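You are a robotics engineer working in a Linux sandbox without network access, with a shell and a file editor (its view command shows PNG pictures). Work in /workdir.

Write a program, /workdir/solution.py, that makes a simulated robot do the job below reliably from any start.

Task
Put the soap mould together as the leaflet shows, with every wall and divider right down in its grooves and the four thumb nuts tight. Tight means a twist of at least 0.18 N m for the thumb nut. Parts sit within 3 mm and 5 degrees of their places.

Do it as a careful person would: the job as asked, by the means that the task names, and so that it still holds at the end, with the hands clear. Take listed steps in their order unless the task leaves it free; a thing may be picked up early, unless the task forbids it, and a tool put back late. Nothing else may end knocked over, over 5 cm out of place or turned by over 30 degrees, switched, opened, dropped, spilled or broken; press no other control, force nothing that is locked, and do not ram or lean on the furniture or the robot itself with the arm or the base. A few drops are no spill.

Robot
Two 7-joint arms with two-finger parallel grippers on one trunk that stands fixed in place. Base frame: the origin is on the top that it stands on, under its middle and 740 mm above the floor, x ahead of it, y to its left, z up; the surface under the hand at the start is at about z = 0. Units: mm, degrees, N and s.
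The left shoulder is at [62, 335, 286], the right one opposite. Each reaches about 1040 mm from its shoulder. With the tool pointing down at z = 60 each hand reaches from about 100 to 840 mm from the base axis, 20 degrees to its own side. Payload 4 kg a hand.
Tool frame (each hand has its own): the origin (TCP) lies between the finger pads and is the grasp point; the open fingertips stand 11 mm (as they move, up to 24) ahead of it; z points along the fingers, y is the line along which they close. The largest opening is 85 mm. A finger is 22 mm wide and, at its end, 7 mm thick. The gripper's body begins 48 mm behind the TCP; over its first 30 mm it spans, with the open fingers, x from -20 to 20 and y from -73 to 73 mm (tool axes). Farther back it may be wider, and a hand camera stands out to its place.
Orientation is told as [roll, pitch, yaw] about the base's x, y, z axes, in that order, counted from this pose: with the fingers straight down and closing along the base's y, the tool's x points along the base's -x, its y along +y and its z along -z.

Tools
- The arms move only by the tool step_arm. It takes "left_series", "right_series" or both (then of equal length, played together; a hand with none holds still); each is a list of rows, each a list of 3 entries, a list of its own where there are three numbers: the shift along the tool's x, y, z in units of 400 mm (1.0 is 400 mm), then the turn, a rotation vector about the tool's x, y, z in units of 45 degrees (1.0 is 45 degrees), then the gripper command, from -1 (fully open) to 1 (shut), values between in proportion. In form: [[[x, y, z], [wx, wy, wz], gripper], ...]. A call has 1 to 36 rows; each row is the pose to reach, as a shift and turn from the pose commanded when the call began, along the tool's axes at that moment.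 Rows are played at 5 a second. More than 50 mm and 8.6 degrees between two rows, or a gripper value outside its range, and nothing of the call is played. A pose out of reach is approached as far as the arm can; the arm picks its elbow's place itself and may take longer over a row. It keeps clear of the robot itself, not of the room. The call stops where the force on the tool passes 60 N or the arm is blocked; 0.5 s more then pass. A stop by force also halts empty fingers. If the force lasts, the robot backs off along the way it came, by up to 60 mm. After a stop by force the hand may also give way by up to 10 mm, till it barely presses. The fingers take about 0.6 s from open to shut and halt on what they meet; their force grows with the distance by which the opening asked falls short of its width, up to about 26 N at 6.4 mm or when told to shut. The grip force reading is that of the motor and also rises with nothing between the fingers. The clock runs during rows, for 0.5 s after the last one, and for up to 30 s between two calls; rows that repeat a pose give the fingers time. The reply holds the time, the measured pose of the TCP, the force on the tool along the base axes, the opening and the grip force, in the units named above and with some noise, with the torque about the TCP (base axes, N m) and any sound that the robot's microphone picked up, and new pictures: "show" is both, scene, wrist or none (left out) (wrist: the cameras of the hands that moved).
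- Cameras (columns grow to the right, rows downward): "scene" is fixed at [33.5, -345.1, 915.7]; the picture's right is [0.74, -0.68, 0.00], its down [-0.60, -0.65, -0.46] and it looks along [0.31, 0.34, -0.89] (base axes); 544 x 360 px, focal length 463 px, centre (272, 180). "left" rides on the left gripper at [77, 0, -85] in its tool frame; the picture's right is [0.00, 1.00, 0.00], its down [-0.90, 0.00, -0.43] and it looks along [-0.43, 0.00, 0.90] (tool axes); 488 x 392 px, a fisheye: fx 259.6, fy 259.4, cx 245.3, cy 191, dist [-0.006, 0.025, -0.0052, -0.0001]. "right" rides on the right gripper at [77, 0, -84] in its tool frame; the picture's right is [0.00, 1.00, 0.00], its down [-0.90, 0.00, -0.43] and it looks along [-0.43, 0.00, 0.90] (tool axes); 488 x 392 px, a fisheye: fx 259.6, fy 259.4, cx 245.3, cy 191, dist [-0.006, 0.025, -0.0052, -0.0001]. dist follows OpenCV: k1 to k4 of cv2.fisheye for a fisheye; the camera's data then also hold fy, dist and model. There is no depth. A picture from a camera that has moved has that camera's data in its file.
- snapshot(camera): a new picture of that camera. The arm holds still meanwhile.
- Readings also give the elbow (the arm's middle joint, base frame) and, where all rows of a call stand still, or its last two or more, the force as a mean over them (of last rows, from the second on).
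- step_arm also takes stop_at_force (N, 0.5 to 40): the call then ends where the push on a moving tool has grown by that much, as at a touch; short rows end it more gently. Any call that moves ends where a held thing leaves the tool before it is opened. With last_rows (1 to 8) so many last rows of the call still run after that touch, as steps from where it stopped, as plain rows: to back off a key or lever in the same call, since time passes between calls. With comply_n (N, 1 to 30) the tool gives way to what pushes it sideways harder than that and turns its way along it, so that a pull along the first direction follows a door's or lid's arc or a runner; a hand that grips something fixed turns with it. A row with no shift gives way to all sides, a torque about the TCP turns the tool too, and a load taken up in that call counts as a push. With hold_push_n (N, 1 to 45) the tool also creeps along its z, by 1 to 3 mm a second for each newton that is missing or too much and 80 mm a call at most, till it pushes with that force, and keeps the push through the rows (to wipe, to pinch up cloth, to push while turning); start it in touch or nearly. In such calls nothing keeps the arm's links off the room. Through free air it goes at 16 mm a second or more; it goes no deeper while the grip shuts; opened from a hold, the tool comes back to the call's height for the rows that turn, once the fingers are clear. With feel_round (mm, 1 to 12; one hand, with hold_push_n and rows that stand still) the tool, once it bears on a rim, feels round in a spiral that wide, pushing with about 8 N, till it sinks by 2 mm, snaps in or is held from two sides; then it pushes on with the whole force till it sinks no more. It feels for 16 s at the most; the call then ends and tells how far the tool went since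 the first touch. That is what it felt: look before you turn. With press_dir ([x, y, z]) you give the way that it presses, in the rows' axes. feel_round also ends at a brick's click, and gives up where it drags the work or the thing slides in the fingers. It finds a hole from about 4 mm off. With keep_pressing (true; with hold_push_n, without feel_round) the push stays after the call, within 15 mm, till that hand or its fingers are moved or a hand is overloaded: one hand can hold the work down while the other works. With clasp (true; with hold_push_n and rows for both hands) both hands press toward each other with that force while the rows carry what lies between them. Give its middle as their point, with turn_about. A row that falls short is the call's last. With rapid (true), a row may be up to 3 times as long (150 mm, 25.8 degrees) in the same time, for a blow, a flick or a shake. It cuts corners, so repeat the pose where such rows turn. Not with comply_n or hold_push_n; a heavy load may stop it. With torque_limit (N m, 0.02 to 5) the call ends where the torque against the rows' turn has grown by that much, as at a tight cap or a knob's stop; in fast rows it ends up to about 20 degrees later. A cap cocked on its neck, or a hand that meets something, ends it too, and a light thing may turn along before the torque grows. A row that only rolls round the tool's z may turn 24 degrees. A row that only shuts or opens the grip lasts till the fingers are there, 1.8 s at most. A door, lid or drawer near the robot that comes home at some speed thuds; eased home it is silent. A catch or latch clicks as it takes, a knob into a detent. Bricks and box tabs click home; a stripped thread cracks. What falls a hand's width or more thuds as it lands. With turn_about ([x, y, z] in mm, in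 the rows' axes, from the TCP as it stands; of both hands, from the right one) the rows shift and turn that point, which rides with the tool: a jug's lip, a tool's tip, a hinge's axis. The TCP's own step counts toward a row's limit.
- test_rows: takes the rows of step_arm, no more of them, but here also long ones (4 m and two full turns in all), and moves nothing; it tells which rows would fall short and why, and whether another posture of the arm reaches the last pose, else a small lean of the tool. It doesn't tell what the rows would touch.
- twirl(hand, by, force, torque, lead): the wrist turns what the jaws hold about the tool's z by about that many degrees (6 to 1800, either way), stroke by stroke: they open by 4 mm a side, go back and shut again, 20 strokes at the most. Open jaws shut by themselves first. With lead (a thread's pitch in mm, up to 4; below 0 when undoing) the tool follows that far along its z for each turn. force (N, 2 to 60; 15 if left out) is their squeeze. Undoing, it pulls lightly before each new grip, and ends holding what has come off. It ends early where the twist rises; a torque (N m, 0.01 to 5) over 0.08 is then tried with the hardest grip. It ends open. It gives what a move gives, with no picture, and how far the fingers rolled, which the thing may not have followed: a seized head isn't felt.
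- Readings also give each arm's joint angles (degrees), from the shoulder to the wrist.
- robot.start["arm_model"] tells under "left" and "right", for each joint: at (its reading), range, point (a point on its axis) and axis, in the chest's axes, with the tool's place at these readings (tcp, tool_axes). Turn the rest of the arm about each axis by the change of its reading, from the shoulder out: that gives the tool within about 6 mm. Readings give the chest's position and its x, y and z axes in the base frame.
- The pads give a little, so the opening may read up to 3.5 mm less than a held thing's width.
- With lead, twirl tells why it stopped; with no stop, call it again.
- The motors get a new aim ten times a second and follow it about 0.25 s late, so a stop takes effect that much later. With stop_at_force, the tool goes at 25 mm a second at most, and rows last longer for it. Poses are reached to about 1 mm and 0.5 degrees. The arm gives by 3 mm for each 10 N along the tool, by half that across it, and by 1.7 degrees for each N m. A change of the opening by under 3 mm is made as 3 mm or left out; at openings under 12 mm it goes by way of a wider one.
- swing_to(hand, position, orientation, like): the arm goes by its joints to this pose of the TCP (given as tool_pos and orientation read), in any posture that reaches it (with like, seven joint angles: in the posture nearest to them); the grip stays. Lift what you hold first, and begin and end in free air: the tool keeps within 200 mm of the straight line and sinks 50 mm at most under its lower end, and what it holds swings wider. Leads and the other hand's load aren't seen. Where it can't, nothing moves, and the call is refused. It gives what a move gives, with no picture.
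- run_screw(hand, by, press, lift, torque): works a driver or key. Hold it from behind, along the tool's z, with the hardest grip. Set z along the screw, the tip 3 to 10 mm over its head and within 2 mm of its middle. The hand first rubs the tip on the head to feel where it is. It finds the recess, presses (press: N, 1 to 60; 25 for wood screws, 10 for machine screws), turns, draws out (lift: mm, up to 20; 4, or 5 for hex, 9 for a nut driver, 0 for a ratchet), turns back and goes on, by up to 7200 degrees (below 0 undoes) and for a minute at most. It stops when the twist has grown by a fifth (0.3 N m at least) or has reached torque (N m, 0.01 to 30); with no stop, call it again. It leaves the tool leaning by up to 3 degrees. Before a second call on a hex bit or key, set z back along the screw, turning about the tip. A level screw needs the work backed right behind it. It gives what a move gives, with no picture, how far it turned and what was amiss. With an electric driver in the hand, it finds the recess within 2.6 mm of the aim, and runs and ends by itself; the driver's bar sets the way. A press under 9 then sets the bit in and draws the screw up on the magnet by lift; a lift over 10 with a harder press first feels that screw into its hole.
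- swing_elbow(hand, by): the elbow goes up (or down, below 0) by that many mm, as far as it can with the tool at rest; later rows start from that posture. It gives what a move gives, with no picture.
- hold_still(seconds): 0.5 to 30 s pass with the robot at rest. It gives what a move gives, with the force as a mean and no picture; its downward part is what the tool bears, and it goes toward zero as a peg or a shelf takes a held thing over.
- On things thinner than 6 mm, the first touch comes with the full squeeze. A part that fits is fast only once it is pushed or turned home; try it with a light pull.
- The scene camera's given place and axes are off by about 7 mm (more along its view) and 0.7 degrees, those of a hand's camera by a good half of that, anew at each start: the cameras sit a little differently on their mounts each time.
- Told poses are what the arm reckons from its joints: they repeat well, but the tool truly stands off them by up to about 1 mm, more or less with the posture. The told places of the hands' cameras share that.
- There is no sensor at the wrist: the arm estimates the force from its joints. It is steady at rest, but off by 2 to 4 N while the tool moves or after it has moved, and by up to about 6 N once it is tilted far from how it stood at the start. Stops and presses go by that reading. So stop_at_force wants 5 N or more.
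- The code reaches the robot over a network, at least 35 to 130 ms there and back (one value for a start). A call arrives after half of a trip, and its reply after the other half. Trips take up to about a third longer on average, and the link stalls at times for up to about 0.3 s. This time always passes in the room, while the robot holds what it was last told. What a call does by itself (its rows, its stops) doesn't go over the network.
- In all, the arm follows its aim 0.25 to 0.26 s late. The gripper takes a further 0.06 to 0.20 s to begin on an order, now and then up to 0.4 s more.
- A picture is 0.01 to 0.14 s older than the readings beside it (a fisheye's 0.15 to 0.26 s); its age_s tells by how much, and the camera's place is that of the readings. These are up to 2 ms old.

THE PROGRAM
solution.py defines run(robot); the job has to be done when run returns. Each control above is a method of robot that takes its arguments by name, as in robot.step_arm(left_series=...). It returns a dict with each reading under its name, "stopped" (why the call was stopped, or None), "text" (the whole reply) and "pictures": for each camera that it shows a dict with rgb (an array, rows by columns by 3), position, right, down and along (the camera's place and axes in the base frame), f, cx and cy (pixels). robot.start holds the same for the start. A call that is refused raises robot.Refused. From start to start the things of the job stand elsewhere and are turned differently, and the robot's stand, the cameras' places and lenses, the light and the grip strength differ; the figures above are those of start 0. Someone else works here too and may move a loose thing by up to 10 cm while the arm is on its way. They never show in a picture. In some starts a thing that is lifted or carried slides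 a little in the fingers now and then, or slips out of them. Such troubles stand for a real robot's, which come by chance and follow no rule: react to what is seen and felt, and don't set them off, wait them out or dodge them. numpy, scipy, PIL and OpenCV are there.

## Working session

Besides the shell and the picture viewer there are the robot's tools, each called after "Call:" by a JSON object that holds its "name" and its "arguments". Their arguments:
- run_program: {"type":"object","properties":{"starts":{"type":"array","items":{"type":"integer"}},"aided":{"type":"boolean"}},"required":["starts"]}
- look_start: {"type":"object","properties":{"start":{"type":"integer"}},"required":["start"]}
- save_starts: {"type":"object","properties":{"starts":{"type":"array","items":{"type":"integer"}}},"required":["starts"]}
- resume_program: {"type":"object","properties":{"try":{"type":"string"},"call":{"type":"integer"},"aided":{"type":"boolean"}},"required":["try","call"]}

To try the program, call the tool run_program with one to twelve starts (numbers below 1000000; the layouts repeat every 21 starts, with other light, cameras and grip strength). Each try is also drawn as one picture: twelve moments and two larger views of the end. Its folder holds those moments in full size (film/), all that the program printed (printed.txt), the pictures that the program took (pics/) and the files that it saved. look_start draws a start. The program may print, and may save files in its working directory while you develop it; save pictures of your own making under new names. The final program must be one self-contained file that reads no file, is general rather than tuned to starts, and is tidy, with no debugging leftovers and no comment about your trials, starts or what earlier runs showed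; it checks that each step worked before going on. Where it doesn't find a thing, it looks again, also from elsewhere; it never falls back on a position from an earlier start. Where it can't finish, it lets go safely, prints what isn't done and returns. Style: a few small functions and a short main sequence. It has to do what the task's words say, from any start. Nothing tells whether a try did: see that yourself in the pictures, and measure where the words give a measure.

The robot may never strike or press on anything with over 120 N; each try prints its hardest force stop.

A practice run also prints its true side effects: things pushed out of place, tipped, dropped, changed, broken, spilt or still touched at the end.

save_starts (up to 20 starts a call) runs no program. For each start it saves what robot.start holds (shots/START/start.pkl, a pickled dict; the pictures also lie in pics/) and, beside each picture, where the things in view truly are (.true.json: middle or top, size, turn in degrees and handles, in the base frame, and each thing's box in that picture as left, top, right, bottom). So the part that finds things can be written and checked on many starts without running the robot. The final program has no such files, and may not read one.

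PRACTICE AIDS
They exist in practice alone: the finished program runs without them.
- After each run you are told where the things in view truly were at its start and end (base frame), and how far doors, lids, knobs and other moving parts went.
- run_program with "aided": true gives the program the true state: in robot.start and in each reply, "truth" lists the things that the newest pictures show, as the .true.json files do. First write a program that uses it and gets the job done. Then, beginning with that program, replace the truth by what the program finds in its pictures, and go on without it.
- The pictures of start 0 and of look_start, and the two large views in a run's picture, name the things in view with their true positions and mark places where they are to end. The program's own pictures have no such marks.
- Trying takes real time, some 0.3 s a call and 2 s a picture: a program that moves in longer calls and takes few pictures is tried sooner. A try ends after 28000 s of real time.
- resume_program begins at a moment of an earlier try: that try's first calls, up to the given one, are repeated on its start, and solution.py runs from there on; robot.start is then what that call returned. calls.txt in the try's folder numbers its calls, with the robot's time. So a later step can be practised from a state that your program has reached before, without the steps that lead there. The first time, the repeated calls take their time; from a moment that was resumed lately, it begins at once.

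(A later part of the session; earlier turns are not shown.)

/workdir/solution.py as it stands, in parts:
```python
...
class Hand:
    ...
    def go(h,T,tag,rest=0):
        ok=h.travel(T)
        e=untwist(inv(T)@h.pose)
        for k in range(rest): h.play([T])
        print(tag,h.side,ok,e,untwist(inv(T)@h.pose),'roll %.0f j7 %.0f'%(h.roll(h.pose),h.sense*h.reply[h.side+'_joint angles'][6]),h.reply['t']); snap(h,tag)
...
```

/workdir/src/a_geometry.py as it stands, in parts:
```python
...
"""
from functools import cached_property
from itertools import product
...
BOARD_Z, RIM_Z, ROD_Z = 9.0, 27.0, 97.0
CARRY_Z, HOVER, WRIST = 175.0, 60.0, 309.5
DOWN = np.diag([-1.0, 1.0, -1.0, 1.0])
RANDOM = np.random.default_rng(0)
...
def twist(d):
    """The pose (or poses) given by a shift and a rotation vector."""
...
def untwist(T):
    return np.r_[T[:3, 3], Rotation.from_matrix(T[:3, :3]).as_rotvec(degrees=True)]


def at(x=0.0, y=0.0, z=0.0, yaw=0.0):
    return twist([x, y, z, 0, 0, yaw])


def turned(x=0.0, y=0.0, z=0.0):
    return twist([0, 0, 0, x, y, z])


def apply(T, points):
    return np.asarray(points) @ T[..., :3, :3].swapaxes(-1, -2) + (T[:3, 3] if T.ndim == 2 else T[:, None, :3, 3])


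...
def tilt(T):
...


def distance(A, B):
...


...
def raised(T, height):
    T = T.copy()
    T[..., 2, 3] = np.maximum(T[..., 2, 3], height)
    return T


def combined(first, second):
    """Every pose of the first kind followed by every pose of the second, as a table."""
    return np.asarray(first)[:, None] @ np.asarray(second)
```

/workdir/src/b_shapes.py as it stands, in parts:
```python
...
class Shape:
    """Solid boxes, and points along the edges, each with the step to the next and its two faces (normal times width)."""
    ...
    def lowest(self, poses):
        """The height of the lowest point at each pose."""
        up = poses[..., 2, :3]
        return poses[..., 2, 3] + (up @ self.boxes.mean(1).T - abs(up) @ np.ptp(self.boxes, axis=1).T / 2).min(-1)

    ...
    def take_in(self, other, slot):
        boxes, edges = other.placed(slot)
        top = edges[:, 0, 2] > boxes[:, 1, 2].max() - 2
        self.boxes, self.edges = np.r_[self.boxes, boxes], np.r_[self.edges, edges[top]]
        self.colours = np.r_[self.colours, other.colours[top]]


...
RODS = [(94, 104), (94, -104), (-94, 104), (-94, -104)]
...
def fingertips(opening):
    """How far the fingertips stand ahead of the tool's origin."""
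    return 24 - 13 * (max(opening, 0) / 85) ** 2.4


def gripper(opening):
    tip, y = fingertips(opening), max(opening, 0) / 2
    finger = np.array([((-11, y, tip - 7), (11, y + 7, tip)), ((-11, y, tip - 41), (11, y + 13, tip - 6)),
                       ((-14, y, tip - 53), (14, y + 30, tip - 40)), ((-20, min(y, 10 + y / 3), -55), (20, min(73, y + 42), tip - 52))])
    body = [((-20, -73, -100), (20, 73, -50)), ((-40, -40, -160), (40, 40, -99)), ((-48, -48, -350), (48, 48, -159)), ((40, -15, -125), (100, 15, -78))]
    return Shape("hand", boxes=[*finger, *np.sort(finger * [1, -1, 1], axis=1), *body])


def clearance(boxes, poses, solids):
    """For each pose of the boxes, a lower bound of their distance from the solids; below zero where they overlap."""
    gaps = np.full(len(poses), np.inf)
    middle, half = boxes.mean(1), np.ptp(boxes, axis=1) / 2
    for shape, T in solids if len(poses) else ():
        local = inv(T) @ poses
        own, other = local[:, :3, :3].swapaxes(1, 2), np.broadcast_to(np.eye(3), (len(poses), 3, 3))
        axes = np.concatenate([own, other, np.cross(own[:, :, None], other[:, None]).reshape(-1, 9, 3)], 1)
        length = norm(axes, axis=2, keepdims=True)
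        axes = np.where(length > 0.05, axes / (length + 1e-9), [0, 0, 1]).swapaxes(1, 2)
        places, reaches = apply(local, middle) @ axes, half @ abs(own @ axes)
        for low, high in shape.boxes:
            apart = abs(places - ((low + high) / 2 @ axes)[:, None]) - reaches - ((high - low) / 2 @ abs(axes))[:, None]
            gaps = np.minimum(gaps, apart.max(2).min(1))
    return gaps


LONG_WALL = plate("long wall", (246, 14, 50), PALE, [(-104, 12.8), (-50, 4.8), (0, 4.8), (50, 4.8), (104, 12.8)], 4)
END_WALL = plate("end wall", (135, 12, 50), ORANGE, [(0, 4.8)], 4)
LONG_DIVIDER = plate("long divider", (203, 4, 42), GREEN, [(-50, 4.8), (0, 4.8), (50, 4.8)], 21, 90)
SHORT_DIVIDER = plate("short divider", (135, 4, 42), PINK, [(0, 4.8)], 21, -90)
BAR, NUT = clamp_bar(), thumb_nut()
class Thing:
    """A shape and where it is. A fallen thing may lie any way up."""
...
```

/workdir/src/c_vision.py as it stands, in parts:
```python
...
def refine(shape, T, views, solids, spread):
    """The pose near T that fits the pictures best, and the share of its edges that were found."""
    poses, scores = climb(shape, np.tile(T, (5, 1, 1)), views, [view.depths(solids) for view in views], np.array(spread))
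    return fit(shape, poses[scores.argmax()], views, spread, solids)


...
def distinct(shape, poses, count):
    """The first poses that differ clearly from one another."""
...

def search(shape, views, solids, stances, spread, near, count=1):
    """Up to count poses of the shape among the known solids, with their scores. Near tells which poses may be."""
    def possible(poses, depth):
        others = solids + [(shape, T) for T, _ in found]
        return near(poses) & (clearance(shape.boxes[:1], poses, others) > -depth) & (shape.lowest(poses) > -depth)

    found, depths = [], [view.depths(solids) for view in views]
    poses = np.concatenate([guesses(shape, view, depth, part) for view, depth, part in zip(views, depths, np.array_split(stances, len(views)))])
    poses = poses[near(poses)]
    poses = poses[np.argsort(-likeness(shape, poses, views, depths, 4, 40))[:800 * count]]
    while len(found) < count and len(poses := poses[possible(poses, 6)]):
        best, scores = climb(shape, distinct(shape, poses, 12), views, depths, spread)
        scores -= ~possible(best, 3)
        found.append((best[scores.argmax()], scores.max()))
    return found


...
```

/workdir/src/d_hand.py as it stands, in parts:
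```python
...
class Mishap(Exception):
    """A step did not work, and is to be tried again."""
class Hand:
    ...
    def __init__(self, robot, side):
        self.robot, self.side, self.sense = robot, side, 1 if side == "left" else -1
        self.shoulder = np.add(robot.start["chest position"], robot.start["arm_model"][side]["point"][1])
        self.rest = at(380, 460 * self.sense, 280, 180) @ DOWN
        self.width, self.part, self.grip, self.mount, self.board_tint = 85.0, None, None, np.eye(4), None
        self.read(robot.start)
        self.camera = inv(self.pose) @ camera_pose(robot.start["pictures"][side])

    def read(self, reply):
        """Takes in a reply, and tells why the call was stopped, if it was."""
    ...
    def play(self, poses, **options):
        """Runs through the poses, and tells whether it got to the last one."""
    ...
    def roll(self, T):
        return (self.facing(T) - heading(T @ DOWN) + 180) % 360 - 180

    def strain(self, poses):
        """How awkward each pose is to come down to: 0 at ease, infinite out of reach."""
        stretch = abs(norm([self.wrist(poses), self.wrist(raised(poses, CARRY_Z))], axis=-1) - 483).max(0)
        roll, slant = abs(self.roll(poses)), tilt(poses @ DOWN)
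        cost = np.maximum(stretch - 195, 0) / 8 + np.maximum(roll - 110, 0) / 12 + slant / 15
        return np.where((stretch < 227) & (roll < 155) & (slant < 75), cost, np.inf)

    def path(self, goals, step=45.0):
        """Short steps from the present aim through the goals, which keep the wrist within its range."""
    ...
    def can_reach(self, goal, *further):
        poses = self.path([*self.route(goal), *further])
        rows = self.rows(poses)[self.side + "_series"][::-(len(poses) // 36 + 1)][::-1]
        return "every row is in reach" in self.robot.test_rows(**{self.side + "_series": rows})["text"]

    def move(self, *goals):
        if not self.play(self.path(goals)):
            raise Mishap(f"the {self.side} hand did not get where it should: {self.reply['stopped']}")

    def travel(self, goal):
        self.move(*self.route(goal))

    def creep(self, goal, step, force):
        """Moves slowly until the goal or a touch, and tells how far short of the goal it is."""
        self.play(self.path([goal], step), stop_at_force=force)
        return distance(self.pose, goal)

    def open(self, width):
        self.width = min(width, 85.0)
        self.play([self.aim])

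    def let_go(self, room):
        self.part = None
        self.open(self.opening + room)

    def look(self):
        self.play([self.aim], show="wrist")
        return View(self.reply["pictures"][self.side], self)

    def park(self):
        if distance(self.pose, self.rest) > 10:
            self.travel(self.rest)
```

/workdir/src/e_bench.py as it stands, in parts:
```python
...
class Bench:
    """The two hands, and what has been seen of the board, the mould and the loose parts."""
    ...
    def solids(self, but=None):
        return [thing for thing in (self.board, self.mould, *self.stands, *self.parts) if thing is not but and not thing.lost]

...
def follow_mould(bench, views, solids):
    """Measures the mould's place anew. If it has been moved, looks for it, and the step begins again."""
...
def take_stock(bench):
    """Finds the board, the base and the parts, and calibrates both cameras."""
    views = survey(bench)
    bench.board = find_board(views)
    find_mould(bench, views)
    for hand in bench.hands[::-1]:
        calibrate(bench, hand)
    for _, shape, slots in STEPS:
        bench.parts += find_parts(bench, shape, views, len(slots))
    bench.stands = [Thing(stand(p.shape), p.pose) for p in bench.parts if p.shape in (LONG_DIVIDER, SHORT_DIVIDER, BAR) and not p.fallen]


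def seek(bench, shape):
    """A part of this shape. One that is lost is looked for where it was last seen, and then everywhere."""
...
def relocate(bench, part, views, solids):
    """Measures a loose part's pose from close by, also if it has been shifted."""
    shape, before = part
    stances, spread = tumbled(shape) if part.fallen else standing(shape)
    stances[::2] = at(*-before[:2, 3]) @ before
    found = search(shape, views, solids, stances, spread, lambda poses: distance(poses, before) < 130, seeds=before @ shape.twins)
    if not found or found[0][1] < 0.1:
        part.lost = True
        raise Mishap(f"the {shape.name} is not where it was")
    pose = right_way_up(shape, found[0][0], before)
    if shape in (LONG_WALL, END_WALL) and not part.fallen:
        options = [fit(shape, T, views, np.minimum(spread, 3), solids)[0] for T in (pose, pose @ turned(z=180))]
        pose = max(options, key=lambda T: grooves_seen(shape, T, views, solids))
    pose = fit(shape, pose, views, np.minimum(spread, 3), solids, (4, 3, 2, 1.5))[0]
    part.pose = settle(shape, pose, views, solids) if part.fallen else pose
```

```bash
cd /workdir; python3 - <<'E'
p='src/a_geometry.py'; s=open(p).read()
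s=s.replace("CARRY_Z, HOVER, WRIST = 175.0, 60.0, 309.5","CARRY_Z, HOVER, WRIST, ROOM = 175.0, 60.0, 309.5, 12.0")
open(p,'w').write(s)

p='src/b_shapes.py'; s=open(p).read()
a=s.index("def gripper("); b=s.index("def clearance")
s=s[:a]+'''def gripper(opening, room=0.0):
    """The hand in the tool's axes, with the room that its fingers need to open further."""
    tip, inner, y = fingertips(opening), max(opening, 0) / 2, (max(opening, 0) + room) / 2
    finger = np.array([((-11, inner, tip - 7), (11, y + 7, tip)), ((-11, inner, tip - 41), (11, y + 13, tip - 6)),
                       ((-14, inner, tip - 53), (14, y + 30, tip - 40)), ((-20, min(inner, 10 + inner / 3), -55), (20, min(73, y + 42), tip - 52))])
    body = [((-20, -73, -100), (20, 73, -50)), ((-40, -40, -160), (40, 40, -99)), ((-48, -48, -350), (48, 48, -159)), ((40, -15, -125), (100, 15, -78))]
    return Shape("hand", boxes=[*finger, *np.sort(finger * [1, -1, 1], axis=1), *body])


'''+s[b:]
s+='''

TABLE = Thing(Shape("table", boxes=[((-1000, -1500, -100), (1500, 1500, 0))]), np.eye(4))

# The leaflet's steps: which parts go where, in the base's axes. The walls keep to the outer side of their grooves.
STEPS = [
    (LONG_WALL, [at(71.5, 0, 19, 90), at(-71.5, 0, 19, -90)]),
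    (END_WALL, [at(0, 104.4, 19, 180), at(0, -104.4, 19)]),
    (LONG_DIVIDER, [at(0, 0, 21, 90)]),
    (SHORT_DIVIDER, [at(0, y, 21) for y in (-50, 0, 50)]),
    (BAR, [at(0, y, 50) for y in (-104, 104)]),
    (NUT, [at(x, y, 70) for x, y in RODS]),
]
# How far above its slot a part begins to go in, and where it is let go because the fingers can follow no further.
ENTRY = {LONG_WALL: 6, END_WALL: 50, LONG_DIVIDER: 44, SHORT_DIVIDER: 44, BAR: 26, NUT: 8}
LET_GO = {SHORT_DIVIDER: 20}
THREAD, PITCH, TORQUE = 6.0, 1.0, 0.3
'''
open(p,'w').write(s)

p='src/c_vision.py'; s=open(p).read()
s=s.replace("stances, spread, near, count=1):","stances, spread, near, count=1, seeds=()):")
s=s.replace(" & (shape.lowest(poses) > -depth)","")
s=s.replace("distinct(shape, poses, 12), views","np.array([*seeds, *distinct(shape, poses, 12)]), views")
s=s.replace('''    poses = poses[near(poses)]
''','''    poses = np.array([*seeds, *poses[near(poses)]]).reshape(-1, 4, 4)
''')
s=s.replace('''    """The pose near T that fits the pictures best, and the share of its edges that were found."""''','''    """The pose near T (or near one of several) that fits the pictures best, and the share of its edges that were found."""''')
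s=s.replace("np.tile(T, (5, 1, 1))","np.tile(T, (4, 1, 1))")
open(p,'w').write(s)

p='src/d_hand.py'; s=open(p).read()
s=s.replace('''        self.play([self.aim], show="wrist")
''','''        self.play([self.aim], show="wrist")
        self.aim = self.pose @ twist(untwist(inv(self.pose) @ self.aim).clip(-0.4, 0.4))
''')
s=s.replace('''        self.width, self.part, self.grip, self.mount, self.board_tint = 85.0, None, None, np.eye(4), None
''','''        self.width, self.part, self.grip, self.misses = 85.0, None, None, 0
        self.mount, self.board_tint = np.eye(4), None
''')
s=s.replace('''    def let_go(self, room):
        self.part = None
        self.open(self.opening + room)
''','''    def let_go(self):
        self.part = None
        self.open(self.opening + ROOM)

    def rise(self, height=CARRY_Z):
        if self.pose[2, 3] < height - 5:
            self.move(raised(self.aim, height))
''')
open(p,'w').write(s)

p='src/e_bench.py'; s=open(p).read()
s=s.replace("(self.board, self.mould, *self.stands","(TABLE, self.board, self.mould, *self.stands")
s=s.replace("for _, shape, slots in STEPS:\n        bench.parts","bench.parts = []\n    for shape, slots in STEPS:\n        bench.parts")
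s=s.replace("seeds=before @ shape.twins)","seeds=[before])")
open(p,'w').write(s)
E
cat > src/f_plan.py <<'E'
# ---------------------------------------------------------------- choosing grips and places

def nut_grip(pitch=0, bite=8):
    return at(z=2.5) @ turned(y=pitch) @ DOWN @ at(z=bite - fingertips(27))


def plate_grips(shape, side):
    """Grips from the top (side 0), by the edges or from below. Those from the top are best in the middle."""
    width, height = shape.size[1:] if side % 180 == 0 else shape.size[:0:-1]
    deepest = min(LET_GO.get(shape, 33) - 1, height - 0.8)
    shifts = [x for x in range(-68, 69, 17) if abs(x) < shape.size[0] / 2 - 12]
    for flip, shift, pitch, share in product((0, 180)[:3 - len(shape.twins)], shifts, (0, 8, -8, 16, -16, 28, -28), (1, 0.7)):
        tips = turned(x=side) @ turned(z=flip) @ at(x=shift, z=height / 2 - share * deepest) @ turned(y=pitch) @ DOWN
        yield tips @ at(z=-fingertips(width)), width, abs(abs(shift) - 51 * bool(side)) / 6 + abs(pitch) / 5 + 10 * (1 - share) + abs(side) / 3


def grips(shape):
    """Ways to hold the shape: the tool's poses in its axes, the widths between the fingers, and how poor each way is."""
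    if shape is NUT:
        ways = [(nut_grip(pitch, bite), 27, abs(pitch) / 6 + (8 - bite) / 2) for pitch, bite in product(range(-180, 180, 15), (8, 5, 2.5))]
    else:
        ways = [way for side in (0, 90, -90, 180) for way in plate_grips(shape, side)]
    return map(np.array, zip(*ways))


def crowding(poses, widths, solids, costs):
    """Adds to the costs where a hand comes near the solids. They become infinite where it would touch."""
    costs, widths = np.array(costs), np.broadcast_to(widths, poses.shape[:-2])
    for width in np.unique(widths):
        i, boxes = (widths == width) & np.isfinite(costs), gripper(width, ROOM).boxes
        margin = clearance(boxes, poses[i] @ at(z=-6), solids)
        costs[i] += np.where(clearance(boxes, poses[i], solids) > 0.3, np.maximum(6 - margin, 0) ** 2 / 6, np.inf)
    return costs


def effort(hand, poses):
    """The cost of getting to each pose, and of being there."""
    return hand.strain(poses) + distance(poses, hand.pose) / 150 + abs(hand.roll(poses) - hand.roll(hand.pose)) / 90


def cheapest(bench, costs, count=12):
    """Where the lowest costs are in a table. After setbacks chance has a say, so that other ways get tried."""
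    costs = np.array(costs) + RANDOM.random(np.shape(costs)) * max(bench.setbacks - 1, 0)
    order = np.argsort(costs, axis=None)[:count]
    return list(zip(*np.unravel_index(order[np.isfinite(costs.flat[order])], costs.shape)))


def placing(bench, hand, part, slots, holds, widths):
    """The poses that the part may take in the mould, and for each of them and each grip the cost of putting it there."""
    seats = combined(slots, part.shape.twins).reshape(-1, 4, 4)
    poses = combined(at(z=LET_GO.get(part.shape, 0)) @ bench.mould.pose @ seats, holds)
    costs = np.where(tilt(poses @ DOWN) < 31, hand.strain(poses) + abs(hand.roll(poses)) / 100, np.inf)
    return seats, crowding(poses, widths, bench.solids(part), costs)


def rated_grips(bench, hand, part, slots):
    """The grips, at a high cost if this hand cannot put the part in place with them."""
    holds, widths, flaws = grips(part.shape)
    return holds, widths, flaws + np.minimum(placing(bench, hand, part, slots, holds, widths)[1].min(0), 30)


def choose_pick(bench, part, slots):
    """The hand, the grip and the width for picking the part up."""
    costs = []
    for hand in bench.hands:
        holds, widths, flaws = rated_grips(bench, hand, part, slots)
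        poses = combined(part.pose @ part.shape.twins, holds)
        costs.append(crowding(poses, widths, bench.solids(part), np.where(tilt(poses @ DOWN) < 55, flaws + effort(hand, poses), np.inf)))
    for h, twin, i in cheapest(bench, costs, 20):
        hand, pose = bench.hands[h], part.pose @ part.shape.twins[twin]
        bench.other(hand).park()
        if hand.can_reach(pose @ holds[i] @ at(z=-HOVER), pose @ holds[i]):
            part.pose = pose
            return hand, holds[i], widths[i]
    bench.parts.sort(key=lambda other: other is part)
    raise Mishap(f"no hand can get at the {part.shape.name}")


def choose_seat(bench, hand, slots):
    """The pose in the mould that the held part is to take, if the hand can put it into any of the slots."""
    seats, costs = placing(bench, hand, hand.part, slots, [hand.grip], hand.opening)
    poses = bench.mould.pose @ seats @ hand.grip
    return next((seats[i] for i, in cheapest(bench, costs[:, 0] + effort(hand, poses)) if hand.can_reach(poses[i])), None)


def choose_spot(bench, hand, stances, flaws):
    """A tool pose that sets the held part down in one of the stances, on a free part of the board."""
    shape, (x, y, _) = hand.part.shape, bench.board.shape.size / 2 - 25
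    spots = raised(bench.board.pose, BOARD_Z) @ twist(RANDOM.uniform(-1, 1, (2500, 6)) * [x, y, 0, 0, 0, 180])
    others = [thing for thing in bench.solids(hand.part) if thing not in (TABLE, bench.board)]
    spots = spots[clearance(shape.boxes[:1], spots, others) > 30][:400]
    access = np.min([either.strain(at(z=25) @ spots @ DOWN) for either in bench.hands], 0).clip(0, 5)
    poses = combined(spots, [at(z=1 - shape.lowest(T)) @ T @ hand.grip for T in stances])
    costs = crowding(poses, hand.opening, bench.solids(hand.part), flaws + effort(hand, poses) + access[:, None])
    for i in cheapest(bench, costs, 20):
        if hand.can_reach(poses[i]):
            return poses[i]
    raise Mishap(f"there is no place to set the {shape.name} down")


def choose_meeting(bench, giver, slots):
    """The giver's pose, and the taker's grip and width, for passing the part over with the hands in a V."""
    taker, part = bench.other(giver), giver.part
    holds, widths, costs = rated_grips(bench, taker, part, slots)
    holds, (widths, costs) = combined(part.shape.twins, holds).reshape(-1, 4, 4), np.tile([widths, costs], len(part.shape.twins))
    apart = (holds @ at(z=-WRIST) - giver.grip @ at(z=-WRIST))[:, :3, 3]
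    costs = np.where(abs(norm(apart, axis=1) - 400) < 120, costs, np.inf)
    costs = crowding(holds, widths, [(gripper(giver.opening, ROOM), giver.grip)], costs)
    chosen = [i for i, in cheapest(bench, costs, 15)]
    frames = np.tile(np.eye(4), (len(chosen), 1, 1))
    for frame, i in zip(frames, chosen):
        turn = Rotation.align_vectors([apart[i] * taker.sense, -holds[i, :3, 2] - giver.grip[:3, 2]], [(0, 1, 0), (0, 0, 1)])[0]
        frame[:3] = np.c_[turn.as_matrix(), (holds[i] + giver.grip)[:3, 3] / 2]
    places = [at(x, 0, 230, yaw) @ turned(x=roll) for x, yaw, roll in product((380, 450), range(-40, 41, 20), (-15, 0, 15))]
    poses = combined(places, inv(frames))
    for p, c in cheapest(bench, costs[chosen] + giver.strain(poses @ giver.grip) + taker.strain(poses @ holds[chosen])):
        if giver.can_reach(poses[p, c] @ giver.grip):
            return poses[p, c] @ giver.grip, holds[chosen[c]], widths[chosen[c]]
    raise Mishap(f"the {part.shape.name} cannot be passed to the other hand")


E
cat > src/g_steps.py <<'E'
# ---------------------------------------------------------------- handling the parts

def inspect(bench, hand, pose):
    """Two pictures of what the tool would hold at this pose. The hand ends a little way back from there."""
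    hover, other = pose @ at(z=-HOVER), bench.other(hand)
    above = raised(at(z=25) @ hover, 140)
    sides = above @ np.array([at(y=45), at(y=-45)])
    gaps = clearance(gripper(hand.width).boxes, sides, [(gripper(other.opening), other.pose)])
    hand.travel(sides[(hand.strain(sides).clip(0, 20) - gaps.clip(0, 50)).argmin()])
    aside = hand.look()
    hand.move(above, hover)
    return [aside, hand.look()]


def grasp(hand, part, grip, width):
    """Goes in from a little way back and shuts the fingers on the part."""
    goal = part.pose @ grip
    hand.move(goal @ at(z=5 - HOVER))
    if hand.creep(goal, 4, 9) < 3:
        hand.open(0)
    if hand.width or abs(hand.opening - width) > (2.5 if width < 10 else 4):
        hand.open(width + ROOM)
        hand.move(goal @ at(z=-HOVER))
        raise Mishap(f"the fingers did not get round the {part.shape.name}")
    hand.part, hand.misses = part, 0
    hand.grip = grip @ twist(untwist(inv(goal) @ hand.pose) * [1, 0, 1, 0, 1, 0])


def pick(bench, part, slots):
    """Looks at the part from close by until the grip that was chosen still suits, and picks it up."""
    seen_by = None
    for _ in range(5):
        hand, grip, width = choose_pick(bench, part, slots)
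        hand.width = width + ROOM
        if hand is seen_by and norm(untwist(inv(hand.pose) @ part.pose @ grip @ at(z=-HOVER))) < 18:
            grasp(hand, part, grip, width)
            hand.play(hand.path([at(z=ENTRY[part.shape] / 2 + 10) @ hand.aim], 8))
            hand.rise()
            return hand
        relocate(bench, part, inspect(bench, hand, part.pose @ grip), bench.solids(part))
        seen_by = hand
    raise Mishap(f"the {part.shape.name} does not show clearly")


def set_down(bench, hand):
    """Stands the held part on the board: upright or, a nut that is held nearly upside down, on its side."""
    part, tilts = hand.part, np.array((0, 15, -15, 90, -90) if hand.part.shape is NUT else (0, 90, -90, 180))
    pose = choose_spot(bench, hand, [turned(y=a) if part.shape is NUT else turned(x=a) for a in tilts], abs(tilts) / 5)
    hand.travel(at(z=25) @ pose)
    hand.creep(at(z=-3) @ pose, 2, 6)
    hand.let_go()
    part.fallen = True
    hand.move(at(z=10) @ hand.aim @ at(z=-30))
    hand.rise()
    return part


def hand_over(bench, giver, slots):
    """Passes the part to the other hand, which takes it in a better grip."""
    taker, part = bench.other(giver), giver.part
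    meeting, grip, width = choose_meeting(bench, giver, slots)
    giver.travel(meeting)
    try:
        taker.width = width + ROOM + 6
        views = inspect(bench, taker, part.pose @ grip)
        giver.open(0)
        part.pose, quality = refine(part.shape, part.pose, views, [(gripper(giver.opening), giver.pose)], (3, 3, 3, 5, 3, 5))
        if quality < 0.45:
            raise Mishap(f"the {part.shape.name} does not show clearly")
        grasp(taker, part, grip, width)
        giver.let_go()
    finally:
        idle = taker if giver.part else giver
        idle.move(idle.aim @ at(z=-70))
        idle.park()
    return taker


def measure_grip(hand, view):
    """Measures how the part sits in the fingers now. A thin plate, seen edge on, does not show how deep it sits."""
    shape, thick = hand.part.shape, hand.part.shape.size[1] > 10
    spread = (2, 1, 4, 1, 3, 0) if shape is NUT else (hand.misses * thick, 0.7, 5 * thick, 0, 2 * hand.misses * thick, 0.5)
    pose, quality = refine(shape, view.tool @ inv(hand.grip), [view], [], spread)
    if quality > 0.5:
        hand.grip = inv(pose) @ view.tool


def put(bench, hand, seat):
    """Lines the held part up over its seat, lowers it into the grooves or onto the rods, and lets go."""
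    def above(height):
        return at(z=height) @ bench.mould.pose @ seat @ hand.grip

    shape = hand.part.shape
    entry, last = ENTRY[shape], LET_GO.get(shape, 0)
    for floor in (CARRY_Z, 0):
        hand.travel(raised(above(entry + 18), floor))
        view = hand.look()
        follow_mould(bench, [view], bench.solids(bench.mould))
        measure_grip(hand, view)
    hand.move(above(entry + 14))
    if hand.creep(above(last or -3), 2, 7) > 5:
        hand.play([hand.aim] * 3, hold_push_n=8, feel_round=3, press_dir=(-hand.pose[2, :3]).tolist())
    if (hand.pose - above(0))[2, 3] > entry - min(entry / 2, 8):
        hand.misses += 1
        hand.move(at(z=20) @ hand.aim)
        raise Mishap(f"the {shape.name} did not go in")
    hand.let_go()
    hand.move(at(z=45) @ hand.aim)


def misfit(bench, hand, part, seat):
    """How far the part is off its seat (shift and turn), as seen from above."""
    views = inspect(bench, hand, bench.mould.pose @ seat @ hand.grip)
    follow_mould(bench, views, [])
    home = bench.mould.pose @ seat
    part.pose, quality = refine(part.shape, np.array([home, part.pose]), views, bench.solids(part), (1.5, 1, 4, 2, 2, 0.7))
    if quality < 0.4:
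        part.lost = True
        raise Mishap(f"the {part.shape.name} is not in its place")
    return untwist(inv(home) @ part.pose) * [1, 1, 1, 1, 1, part.shape is not NUT]


def press(hand, part, off):
    """Pushes a part that stands proud down with the shut fingers, at its higher end."""
    x = -np.sign(off[4]) * (part.shape.size[0] / 2 - 35) * (abs(off[4]) > 1.5)
    pose = hand.aim.copy()
    pose[:3, 3] = apply(part.pose, [x, 0, part.shape.size[2] / 2]) - fingertips(0) * pose[:3, 2]
    hand.open(0)
    hand.move(raised(pose, hand.aim[2, 3]), at(z=10) @ pose)
    hand.creep(at(z=-off[2] - abs(x * np.radians(off[4])) - 4) @ pose, 2, 15)
    hand.move(at(z=30) @ pose)
    hand.width = part.shape.size[1] + ROOM


def seated(shape, off):
    return norm(off[:3]) < 2.5 and norm(off[3:]) < (8 if shape is NUT else 3)


def install(bench, shape, slots):
    """Puts one part of this shape into one of the slots, and checks that it is right down. Gives the part and its seat."""
    hand = next((hand for hand in bench.hands if hand.part), None) or pick(bench, seek(bench, shape), slots)
    for _ in range(4):
        if hand.misses < 2 and (seat := choose_seat(bench, hand, slots)) is not None:
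            break
        stands = shape is NUT or shape.size[1] > 10 and tilt(hand.grip @ DOWN) < 45
        hand = pick(bench, set_down(bench, hand), slots) if stands else hand_over(bench, hand, slots)
    else:
        raise Mishap(f"the {shape.name} is not held in a grip that suits")
    part = hand.part
    put(bench, hand, seat)
    part.fallen, off = True, misfit(bench, hand, part, seat)
    for _ in range(2):
        if shape is not NUT and not seated(shape, off) and off[2] > 1 and norm(off[:2]) < 4:
            press(hand, part, off)
            off = misfit(bench, hand, part, seat)
    if not seated(shape, off):
        raise Mishap(f"the {shape.name} is not right down")
    return part, seat


def tighten(bench, nut, seat):
    """Runs a nut that sits on its rod down to the bar, and tightens it."""
    poses = bench.mould.pose @ seat @ NUT.twins @ nut_grip()
    costs = [crowding(poses, 27, bench.solids(nut), effort(hand, poses) + abs(hand.roll(poses)) / 60) for hand in bench.hands]
    for h, i in cheapest(bench, costs):
        hand = bench.hands[h]
        bench.other(hand).park()
        if hand.can_reach(poses[i]):
            break
    else:
        raise Mishap("no hand can get at the rod")
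    hand.width, hand.grip = 27 + ROOM, NUT.twins[i] @ nut_grip()
    height = misfit(bench, hand, nut, seat)[2].clip(-THREAD, 0)
    if hand.creep(at(z=height) @ bench.mould.pose @ seat @ hand.grip, 4, 9) > 3:
        raise Mishap("the fingers did not get round the thumb nut")
    stops = 0
    for _ in range(7):
        stops = stops + 1 if hand.read(hand.robot.twirl(hand=hand.side, by=720, lead=PITCH, torque=TORQUE)) else 0
        if stops == 2:
            break
    hand.move(at(z=45) @ hand.aim)
    if not seated(NUT, misfit(bench, hand, nut, at(z=-THREAD) @ seat)) or stops < 2:
        raise Mishap("the thumb nut is not tight")
    return at(z=-THREAD) @ seat


# ---------------------------------------------------------------- the job

class Unfinished(Exception):
    """A step failed too often."""


def persist(bench, step, *arguments, tries=12):
    """Does a step, and after a mishap does it again."""
    for bench.setbacks in range(tries):
        try:
            for hand in bench.hands:
                hand.rise(CARRY_Z * bool(bench.setbacks))
            return step(bench, *arguments)
        except (Mishap, bench.hands[0].robot.Refused) as trouble:
            print("Setback:", trouble)
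    raise Unfinished


def clear_hands(bench):
    for hand in bench.hands:
        if hand.part:
            set_down(bench, hand)
    for hand in bench.hands:
        hand.park()


def run(robot):
    bench, left = Bench(robot), {shape: list(slots) for shape, slots in STEPS}
    try:
        persist(bench, take_stock)
        for shape, slots in left.items():
            while slots:
                part, seat = persist(bench, install, shape, slots)
                if shape is NUT:
                    seat = persist(bench, tighten, part, seat)
                bench.mould.shape.take_in(shape, seat)
                bench.parts.remove(part)
                slots[:] = [slot for slot in slots if distance(slot, seat) > 20]
        print("The mould is together and its nuts are tight.")
    except Unfinished:
        print("Not done:", ", ".join(f"{len(slots)} x {shape.name}" for shape, slots in left.items() if slots))
    with suppress(Unfinished):
        persist(bench, clear_hands, tries=4)
E
sed -i 's/^from functools import cached_property/from contextlib import suppress\nfrom functools import cached_property/' src/a_geometry.py
cat > dev/build.py <<'E'
import glob,sys
parts=[open(f).read().strip('\n') for f in sorted(glob.glob('/workdir/src/[a-z]_*.py'))]
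parts+=[open('/workdir/dev/'+f).read() for f in sys.argv[1:]]
open('/workdir/solution.py','w').write('\n\n\n'.join(parts)+'\n')
E
python3 dev/build.py; python3 -c "import solution"; wc solution.py; python3 -m pyflakes solution.py 2>&1 | head
```

```text
 1198  7832 59061 solution.py
python3.13: No module named pyflakes
```

```bash
cd /workdir; wc -l src/*.py; cat src/a_geometry.py src/b_shapes.py
```

```text
   76 src/a_geometry.py
  189 src/b_shapes.py
  296 src/c_vision.py
  117 src/d_hand.py
  164 src/e_bench.py
  121 src/f_plan.py
  229 src/g_steps.py
 1192 total
"""Assembles the soap mould: walls, dividers, clamp bars and thumb nuts, in the leaflet's order.

Lengths are in mm and angles in degrees. A pose is a 4 x 4 matrix in the robot's base frame.
"""
from contextlib import suppress
from functools import cached_property
from itertools import product

import cv2
import numpy as np
from numpy.linalg import inv, norm
from scipy.spatial.transform import Rotation

BOARD_Z, RIM_Z, ROD_Z = 9.0, 27.0, 97.0
CARRY_Z, HOVER, WRIST, ROOM = 175.0, 60.0, 309.5, 12.0
DOWN = np.diag([-1.0, 1.0, -1.0, 1.0])
RANDOM = np.random.default_rng(0)


# ---------------------------------------------------------------- poses

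def twist(d):
    """The pose (or poses) given by a shift and a rotation vector."""
    d = np.asarray(d, float)
    T = np.tile(np.eye(4), d.shape[:-1] + (1, 1))
    T[..., :3, :3] = Rotation.from_rotvec(d[..., 3:].reshape(-1, 3), degrees=True).as_matrix().reshape(T[..., :3, :3].shape)
    T[..., :3, 3] = d[..., :3]
    return T


def untwist(T):
    return np.r_[T[:3, 3], Rotation.from_matrix(T[:3, :3]).as_rotvec(degrees=True)]


def at(x=0.0, y=0.0, z=0.0, yaw=0.0):
    return twist([x, y, z, 0, 0, yaw])


def turned(x=0.0, y=0.0, z=0.0):
    return twist([0, 0, 0, x, y, z])


def apply(T, points):
    return np.asarray(points) @ T[..., :3, :3].swapaxes(-1, -2) + (T[:3, 3] if T.ndim == 2 else T[:, None, :3, 3])


def heading(T):
    """The turn about the vertical that is left once the tilt is taken out."""
    return np.degrees(np.arctan2(T[..., 1, 0] - T[..., 0, 1], T[..., 0, 0] + T[..., 1, 1]))


def tilt(T):
    return np.degrees(np.arccos(np.clip(T[..., 2, 2], -1, 1)))


def distance(A, B):
    return norm(A[..., :3, 3] - B[..., :3, 3], axis=-1)


def lean(T):
    """The rotation vector that tilts a tool from straight down to its pose."""
    axis = np.cross([0, 0, -1], T[:3, 2])
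    return axis / (norm(axis) + 1e-12) * tilt(T @ DOWN)


def raised(T, height):
    T = T.copy()
    T[..., 2, 3] = np.maximum(T[..., 2, 3], height)
    return T


def combined(first, second):
    """Every pose of the first kind followed by every pose of the second, as a table."""
    return np.asarray(first)[:, None] @ np.asarray(second)


# ---------------------------------------------------------------- what the parts look like

# Lowest and highest log(red / green), log(green / blue) and log(green), taken relative to the board.
COLOURS = np.array([
    [(0.05, -0.02, 0.3), (0.26, 0.19, 1.6)],     # white liner
    [(0.22, 0.26, -1.0), (0.42, 0.58, 1.1)],     # pale wood
    [(0.42, 0.40, -1.2), (0.68, 0.78, 0.4)],     # orange wood
    [(0.20, 0.08, -2.0), (0.60, 0.45, -0.05)],   # dark wood
    [(-0.50, 0.00, -1.6), (-0.12, 0.22, 0.8)],   # green
    [(0.28, -0.12, -1.3), (0.70, 0.08, 0.8)],    # pink
    [(0.10, 0.75, -1.2), (0.65, 1.80, 1.0)],     # brass
    [(-0.08, -0.08, -1.0), (0.06, 0.08, 0.7)],   # blue board
    [(0.00, -0.08, 0.5), (0.35, 0.80, 2.0)],     # brass that mirrors the light
])
WHITE, PALE, ORANGE, DARK, GREEN, PINK, BRASS, BLUE, SHINE = range(len(COLOURS))


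class Shape:
    """Solid boxes, and points along the edges, each with the step to the next and its two faces (normal times width)."""

    def __init__(self, name, size=(0, 0, 0), colour=WHITE, boxes=()):
        self.name, self.size, self.colour = name, np.array(size, float), colour
        self.boxes = np.array(boxes, float).reshape(-1, 2, 3)
        self.edges, self.colours = np.zeros((0, 4, 3)), np.zeros(0, int)
        self.twins = np.array([at(yaw=0), at(yaw=180)])  # turns that leave it the same

    def add_edge(self, a, b, face, other, colour=None):
        a, b = np.array(a, float), np.array(b, float)
        length = norm(b - a)
        n = max(1, round(length / (5.0 if length > 30 else 1.5)))
        edges = [(a + (b - a) * (i + 1) / (n + 1), (b - a) / n, face, other) for i in range(n)]
        self.edges = np.r_[self.edges, edges]
        self.colours = np.r_[self.colours, [self.colour if colour is None else colour] * n]

    def add_prism(self, corners, heights, width, colour=None, upright=True):
        """The edges round corners that run anticlockwise (clockwise for a hole), at the top and the bottom."""
        corners = np.array(corners, float)
        sides = np.roll(corners, -1, 0) - corners
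        faces = np.c_[sides[:, 1], -sides[:, 0], np.zeros(len(sides))]
        for i, (a, side, face) in enumerate(zip(corners, sides, faces)):
            for z, up in zip(heights, (1, -1)):
                self.add_edge([*a, z], [*(a + side), z], [0, 0, up * width], face / norm(face) * max(1.0, np.ptp(heights)), colour)
            if upright and np.cross(faces[i - 1], face)[2] > 0:
                self.add_edge([*a, heights[0]], [*a, heights[1]], face, faces[i - 1], colour)

    def lowest(self, poses):
        """The height of the lowest point at each pose."""
        up = poses[..., 2, :3]
        return poses[..., 2, 3] + (up @ self.boxes.mean(1).T - abs(up) @ np.ptp(self.boxes, axis=1).T / 2).min(-1)

    def placed(self, T):
        """The boxes and edges in other axes, turned by right angles."""
        edges = self.edges @ T[:3, :3].T
        edges[:, 0] += T[:3, 3]
        return np.sort(apply(T, self.boxes), axis=1), edges

    def take_in(self, other, slot):
        boxes, edges = other.placed(slot)
        top = edges[:, 0, 2] > boxes[:, 1, 2].max() - 2
        self.boxes, self.edges = np.r_[self.boxes, boxes], np.r_[self.edges, edges[top]]
        self.colours = np.r_[self.colours, other.colours[top]]


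def rectangle(a, b):
    return [(-a, -b), (a, -b), (a, b), (-a, b)]


def circle(x, radius, n):
    return [(x + radius * np.cos(a), radius * np.sin(a)) for a in np.arange(n) / abs(n) * 2 * np.pi]


def plate(name, size, colour, notches, depth, facing=0):
    """A plate with notches (place, width) in its +y face or, facing 90 or -90, in its top or bottom."""
    a, b, c = np.abs(apply(turned(x=facing), size)) / 2
    cuts = [-a, *[x + side * width / 2 for x, width in notches for side in (-1, 1)], a]
    teeth = list(zip(cuts[::2], cuts[1::2]))
    shape = Shape(name, size, colour, [((-a, -b, -c), (a, b - depth, c))] + [((x0, b - depth - 1, -c), (x1, b, c)) for x0, x1 in teeth])
    outline = [p for x0, x1 in teeth[::-1] for p in ((x1, b - depth), (x1, b), (x0, b), (x0, b - depth))]
    shape.add_prism([(-a, -b), (a, -b)] + outline[1:-1], (c, -c), 2 * b)
    shape.boxes, shape.edges = shape.placed(turned(x=facing))
    shape.twins = shape.twins[:2 if facing else 1]
    point, along = shape.edges[:, 0], shape.edges[:, 1]
    point[(point[:, 2] > size[2] / 2 - 0.1) & (abs(along[:, 1]) > 0.1) & (abs(point[:, 0]) < a - 1), 2] -= 1.5  # chamfers
    return shape


def clamp_bar():
    shape = Shape("clamp bar", (216, 24, 12), DARK, [((-108, -12, -6), (108, 12, 6))])
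    shape.add_prism(rectangle(108, 12), (6, -6), 24)
    for x in (-94, 94):
        shape.add_prism(circle(x, 4.0, 16)[::-1], (6, -6), 8, upright=False)
    return shape


def thumb_nut():
    head = [((-x, -y, -3), (x, y, 8)) for x, y in ((9.6, 9.6), (12.6, 5.2), (5.2, 12.6))]
    shape = Shape("thumb nut", (28, 28, 16), BRASS, head + [((-5.3, -5.3, -8), (5.3, 5.3, -2))])
    shape.add_prism(circle(0, 7.5, 16), (-8,), -15, upright=False)
    shape.edges[:, 3] = 4 * shape.edges[:, 3] - (0, 0, 5)  # from above, the head hides the collar
    shape.add_prism(circle(0, 13.5, 32), (8, -3), 28, upright=False)
    shape.add_prism(circle(0, 2.8, 10)[::-1], (8,), 10, upright=False)
    shape.edges[-10:, 3] = shape.edges[-10:, 2]
    shape.twins = np.array([at(yaw=yaw) for yaw in range(0, 360, 15)])
    return shape


RODS = [(94, 104), (94, -104), (-94, 104), (-94, -104)]


def mould_base():
    """The origin is the middle of the liner, level with the rim."""
    rods = [((x - 3, y - 3, 0), (x + 3, y + 3, ROD_Z - RIM_Z)) for x, y in RODS]
    shape = Shape("base", (220, 270, 0), WHITE, [((-110, -135, BOARD_Z - RIM_Z), (110, 135, 0))] + rods)
    shape.add_prism(rectangle(63.4, 97.4), (0,), 100, upright=False)
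    shape.add_prism(rectangle(110, 135), (0,), 30, PALE, upright=False)
    return shape


def stand(shape):
    """What a divider or a bar rests in at first, in that part's axes."""
    x, z = shape.size[0] / 4 + 3, -shape.size[2] / 2
    return Shape("stand", boxes=[((-x, -27, z - 10), (x, 27, z - 1))] if shape is BAR else [((-x, y, z), (x, y + 8, z + 12)) for y in (-11, 3)])


def fingertips(opening):
    """How far the fingertips stand ahead of the tool's origin."""
    return 24 - 13 * (max(opening, 0) / 85) ** 2.4


def gripper(opening, room=0.0):
    """The hand in the tool's axes, with the room that its fingers need to open further."""
    tip, inner, y = fingertips(opening), max(opening, 0) / 2, (max(opening, 0) + room) / 2
    finger = np.array([((-11, inner, tip - 7), (11, y + 7, tip)), ((-11, inner, tip - 41), (11, y + 13, tip - 6)),
                       ((-14, inner, tip - 53), (14, y + 30, tip - 40)), ((-20, min(inner, 10 + inner / 3), -55), (20, min(73, y + 42), tip - 52))])
    body = [((-20, -73, -100), (20, 73, -50)), ((-40, -40, -160), (40, 40, -99)), ((-48, -48, -350), (48, 48, -159)), ((40, -15, -125), (100, 15, -78))]
    return Shape("hand", boxes=[*finger, *np.sort(finger * [1, -1, 1], axis=1), *body])


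def clearance(boxes, poses, solids):
    """For each pose of the boxes, a lower bound of their distance from the solids; below zero where they overlap."""
    gaps = np.full(len(poses), np.inf)
    middle, half = boxes.mean(1), np.ptp(boxes, axis=1) / 2
    for shape, T in solids if len(poses) else ():
        local = inv(T) @ poses
        own, other = local[:, :3, :3].swapaxes(1, 2), np.broadcast_to(np.eye(3), (len(poses), 3, 3))
        axes = np.concatenate([own, other, np.cross(own[:, :, None], other[:, None]).reshape(-1, 9, 3)], 1)
        length = norm(axes, axis=2, keepdims=True)
        axes = np.where(length > 0.05, axes / (length + 1e-9), [0, 0, 1]).swapaxes(1, 2)
        places, reaches = apply(local, middle) @ axes, half @ abs(own @ axes)
        for low, high in shape.boxes:
            apart = abs(places - ((low + high) / 2 @ axes)[:, None]) - reaches - ((high - low) / 2 @ abs(axes))[:, None]
            gaps = np.minimum(gaps, apart.max(2).min(1))
    return gaps


LONG_WALL = plate("long wall", (246, 14, 50), PALE, [(-104, 12.8), (-50, 4.8), (0, 4.8), (50, 4.8), (104, 12.8)], 4)
END_WALL = plate("end wall", (135, 12, 50), ORANGE, [(0, 4.8)], 4)
LONG_DIVIDER = plate("long divider", (203, 4, 42), GREEN, [(-50, 4.8), (0, 4.8), (50, 4.8)], 21, 90)
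SHORT_DIVIDER = plate("short divider", (135, 4, 42), PINK, [(0, 4.8)], 21, -90)
BAR, NUT = clamp_bar(), thumb_nut()




class Thing:
    """A shape and where it is. A fallen thing may lie any way up."""

    def __init__(self, shape, pose, fallen=False):
        self.shape, self.pose, self.fallen, self.lost = shape, pose, fallen, False

    def __iter__(self):
        return iter((self.shape, self.pose))


TABLE = Thing(Shape("table", boxes=[((-1000, -1500, -100), (1500, 1500, 0))]), np.eye(4))

# The leaflet's steps: which parts go where, in the base's axes. The walls keep to the outer side of their grooves.
STEPS = [
    (LONG_WALL, [at(71.5, 0, 19, 90), at(-71.5, 0, 19, -90)]),
    (END_WALL, [at(0, 104.4, 19, 180), at(0, -104.4, 19)]),
    (LONG_DIVIDER, [at(0, 0, 21, 90)]),
    (SHORT_DIVIDER, [at(0, y, 21) for y in (-50, 0, 50)]),
    (BAR, [at(0, y, 50) for y in (-104, 104)]),
    (NUT, [at(x, y, 70) for x, y in RODS]),
]
# How far above its slot a part begins to go in, and where it is let go because the fingers can follow no further.
ENTRY = {LONG_WALL: 6, END_WALL: 50, LONG_DIVIDER: 44, SHORT_DIVIDER: 44, BAR: 26, NUT: 8}
LET_GO = {SHORT_DIVIDER: 20}
THREAD, PITCH, TORQUE = 6.0, 1.0, 0.3
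```

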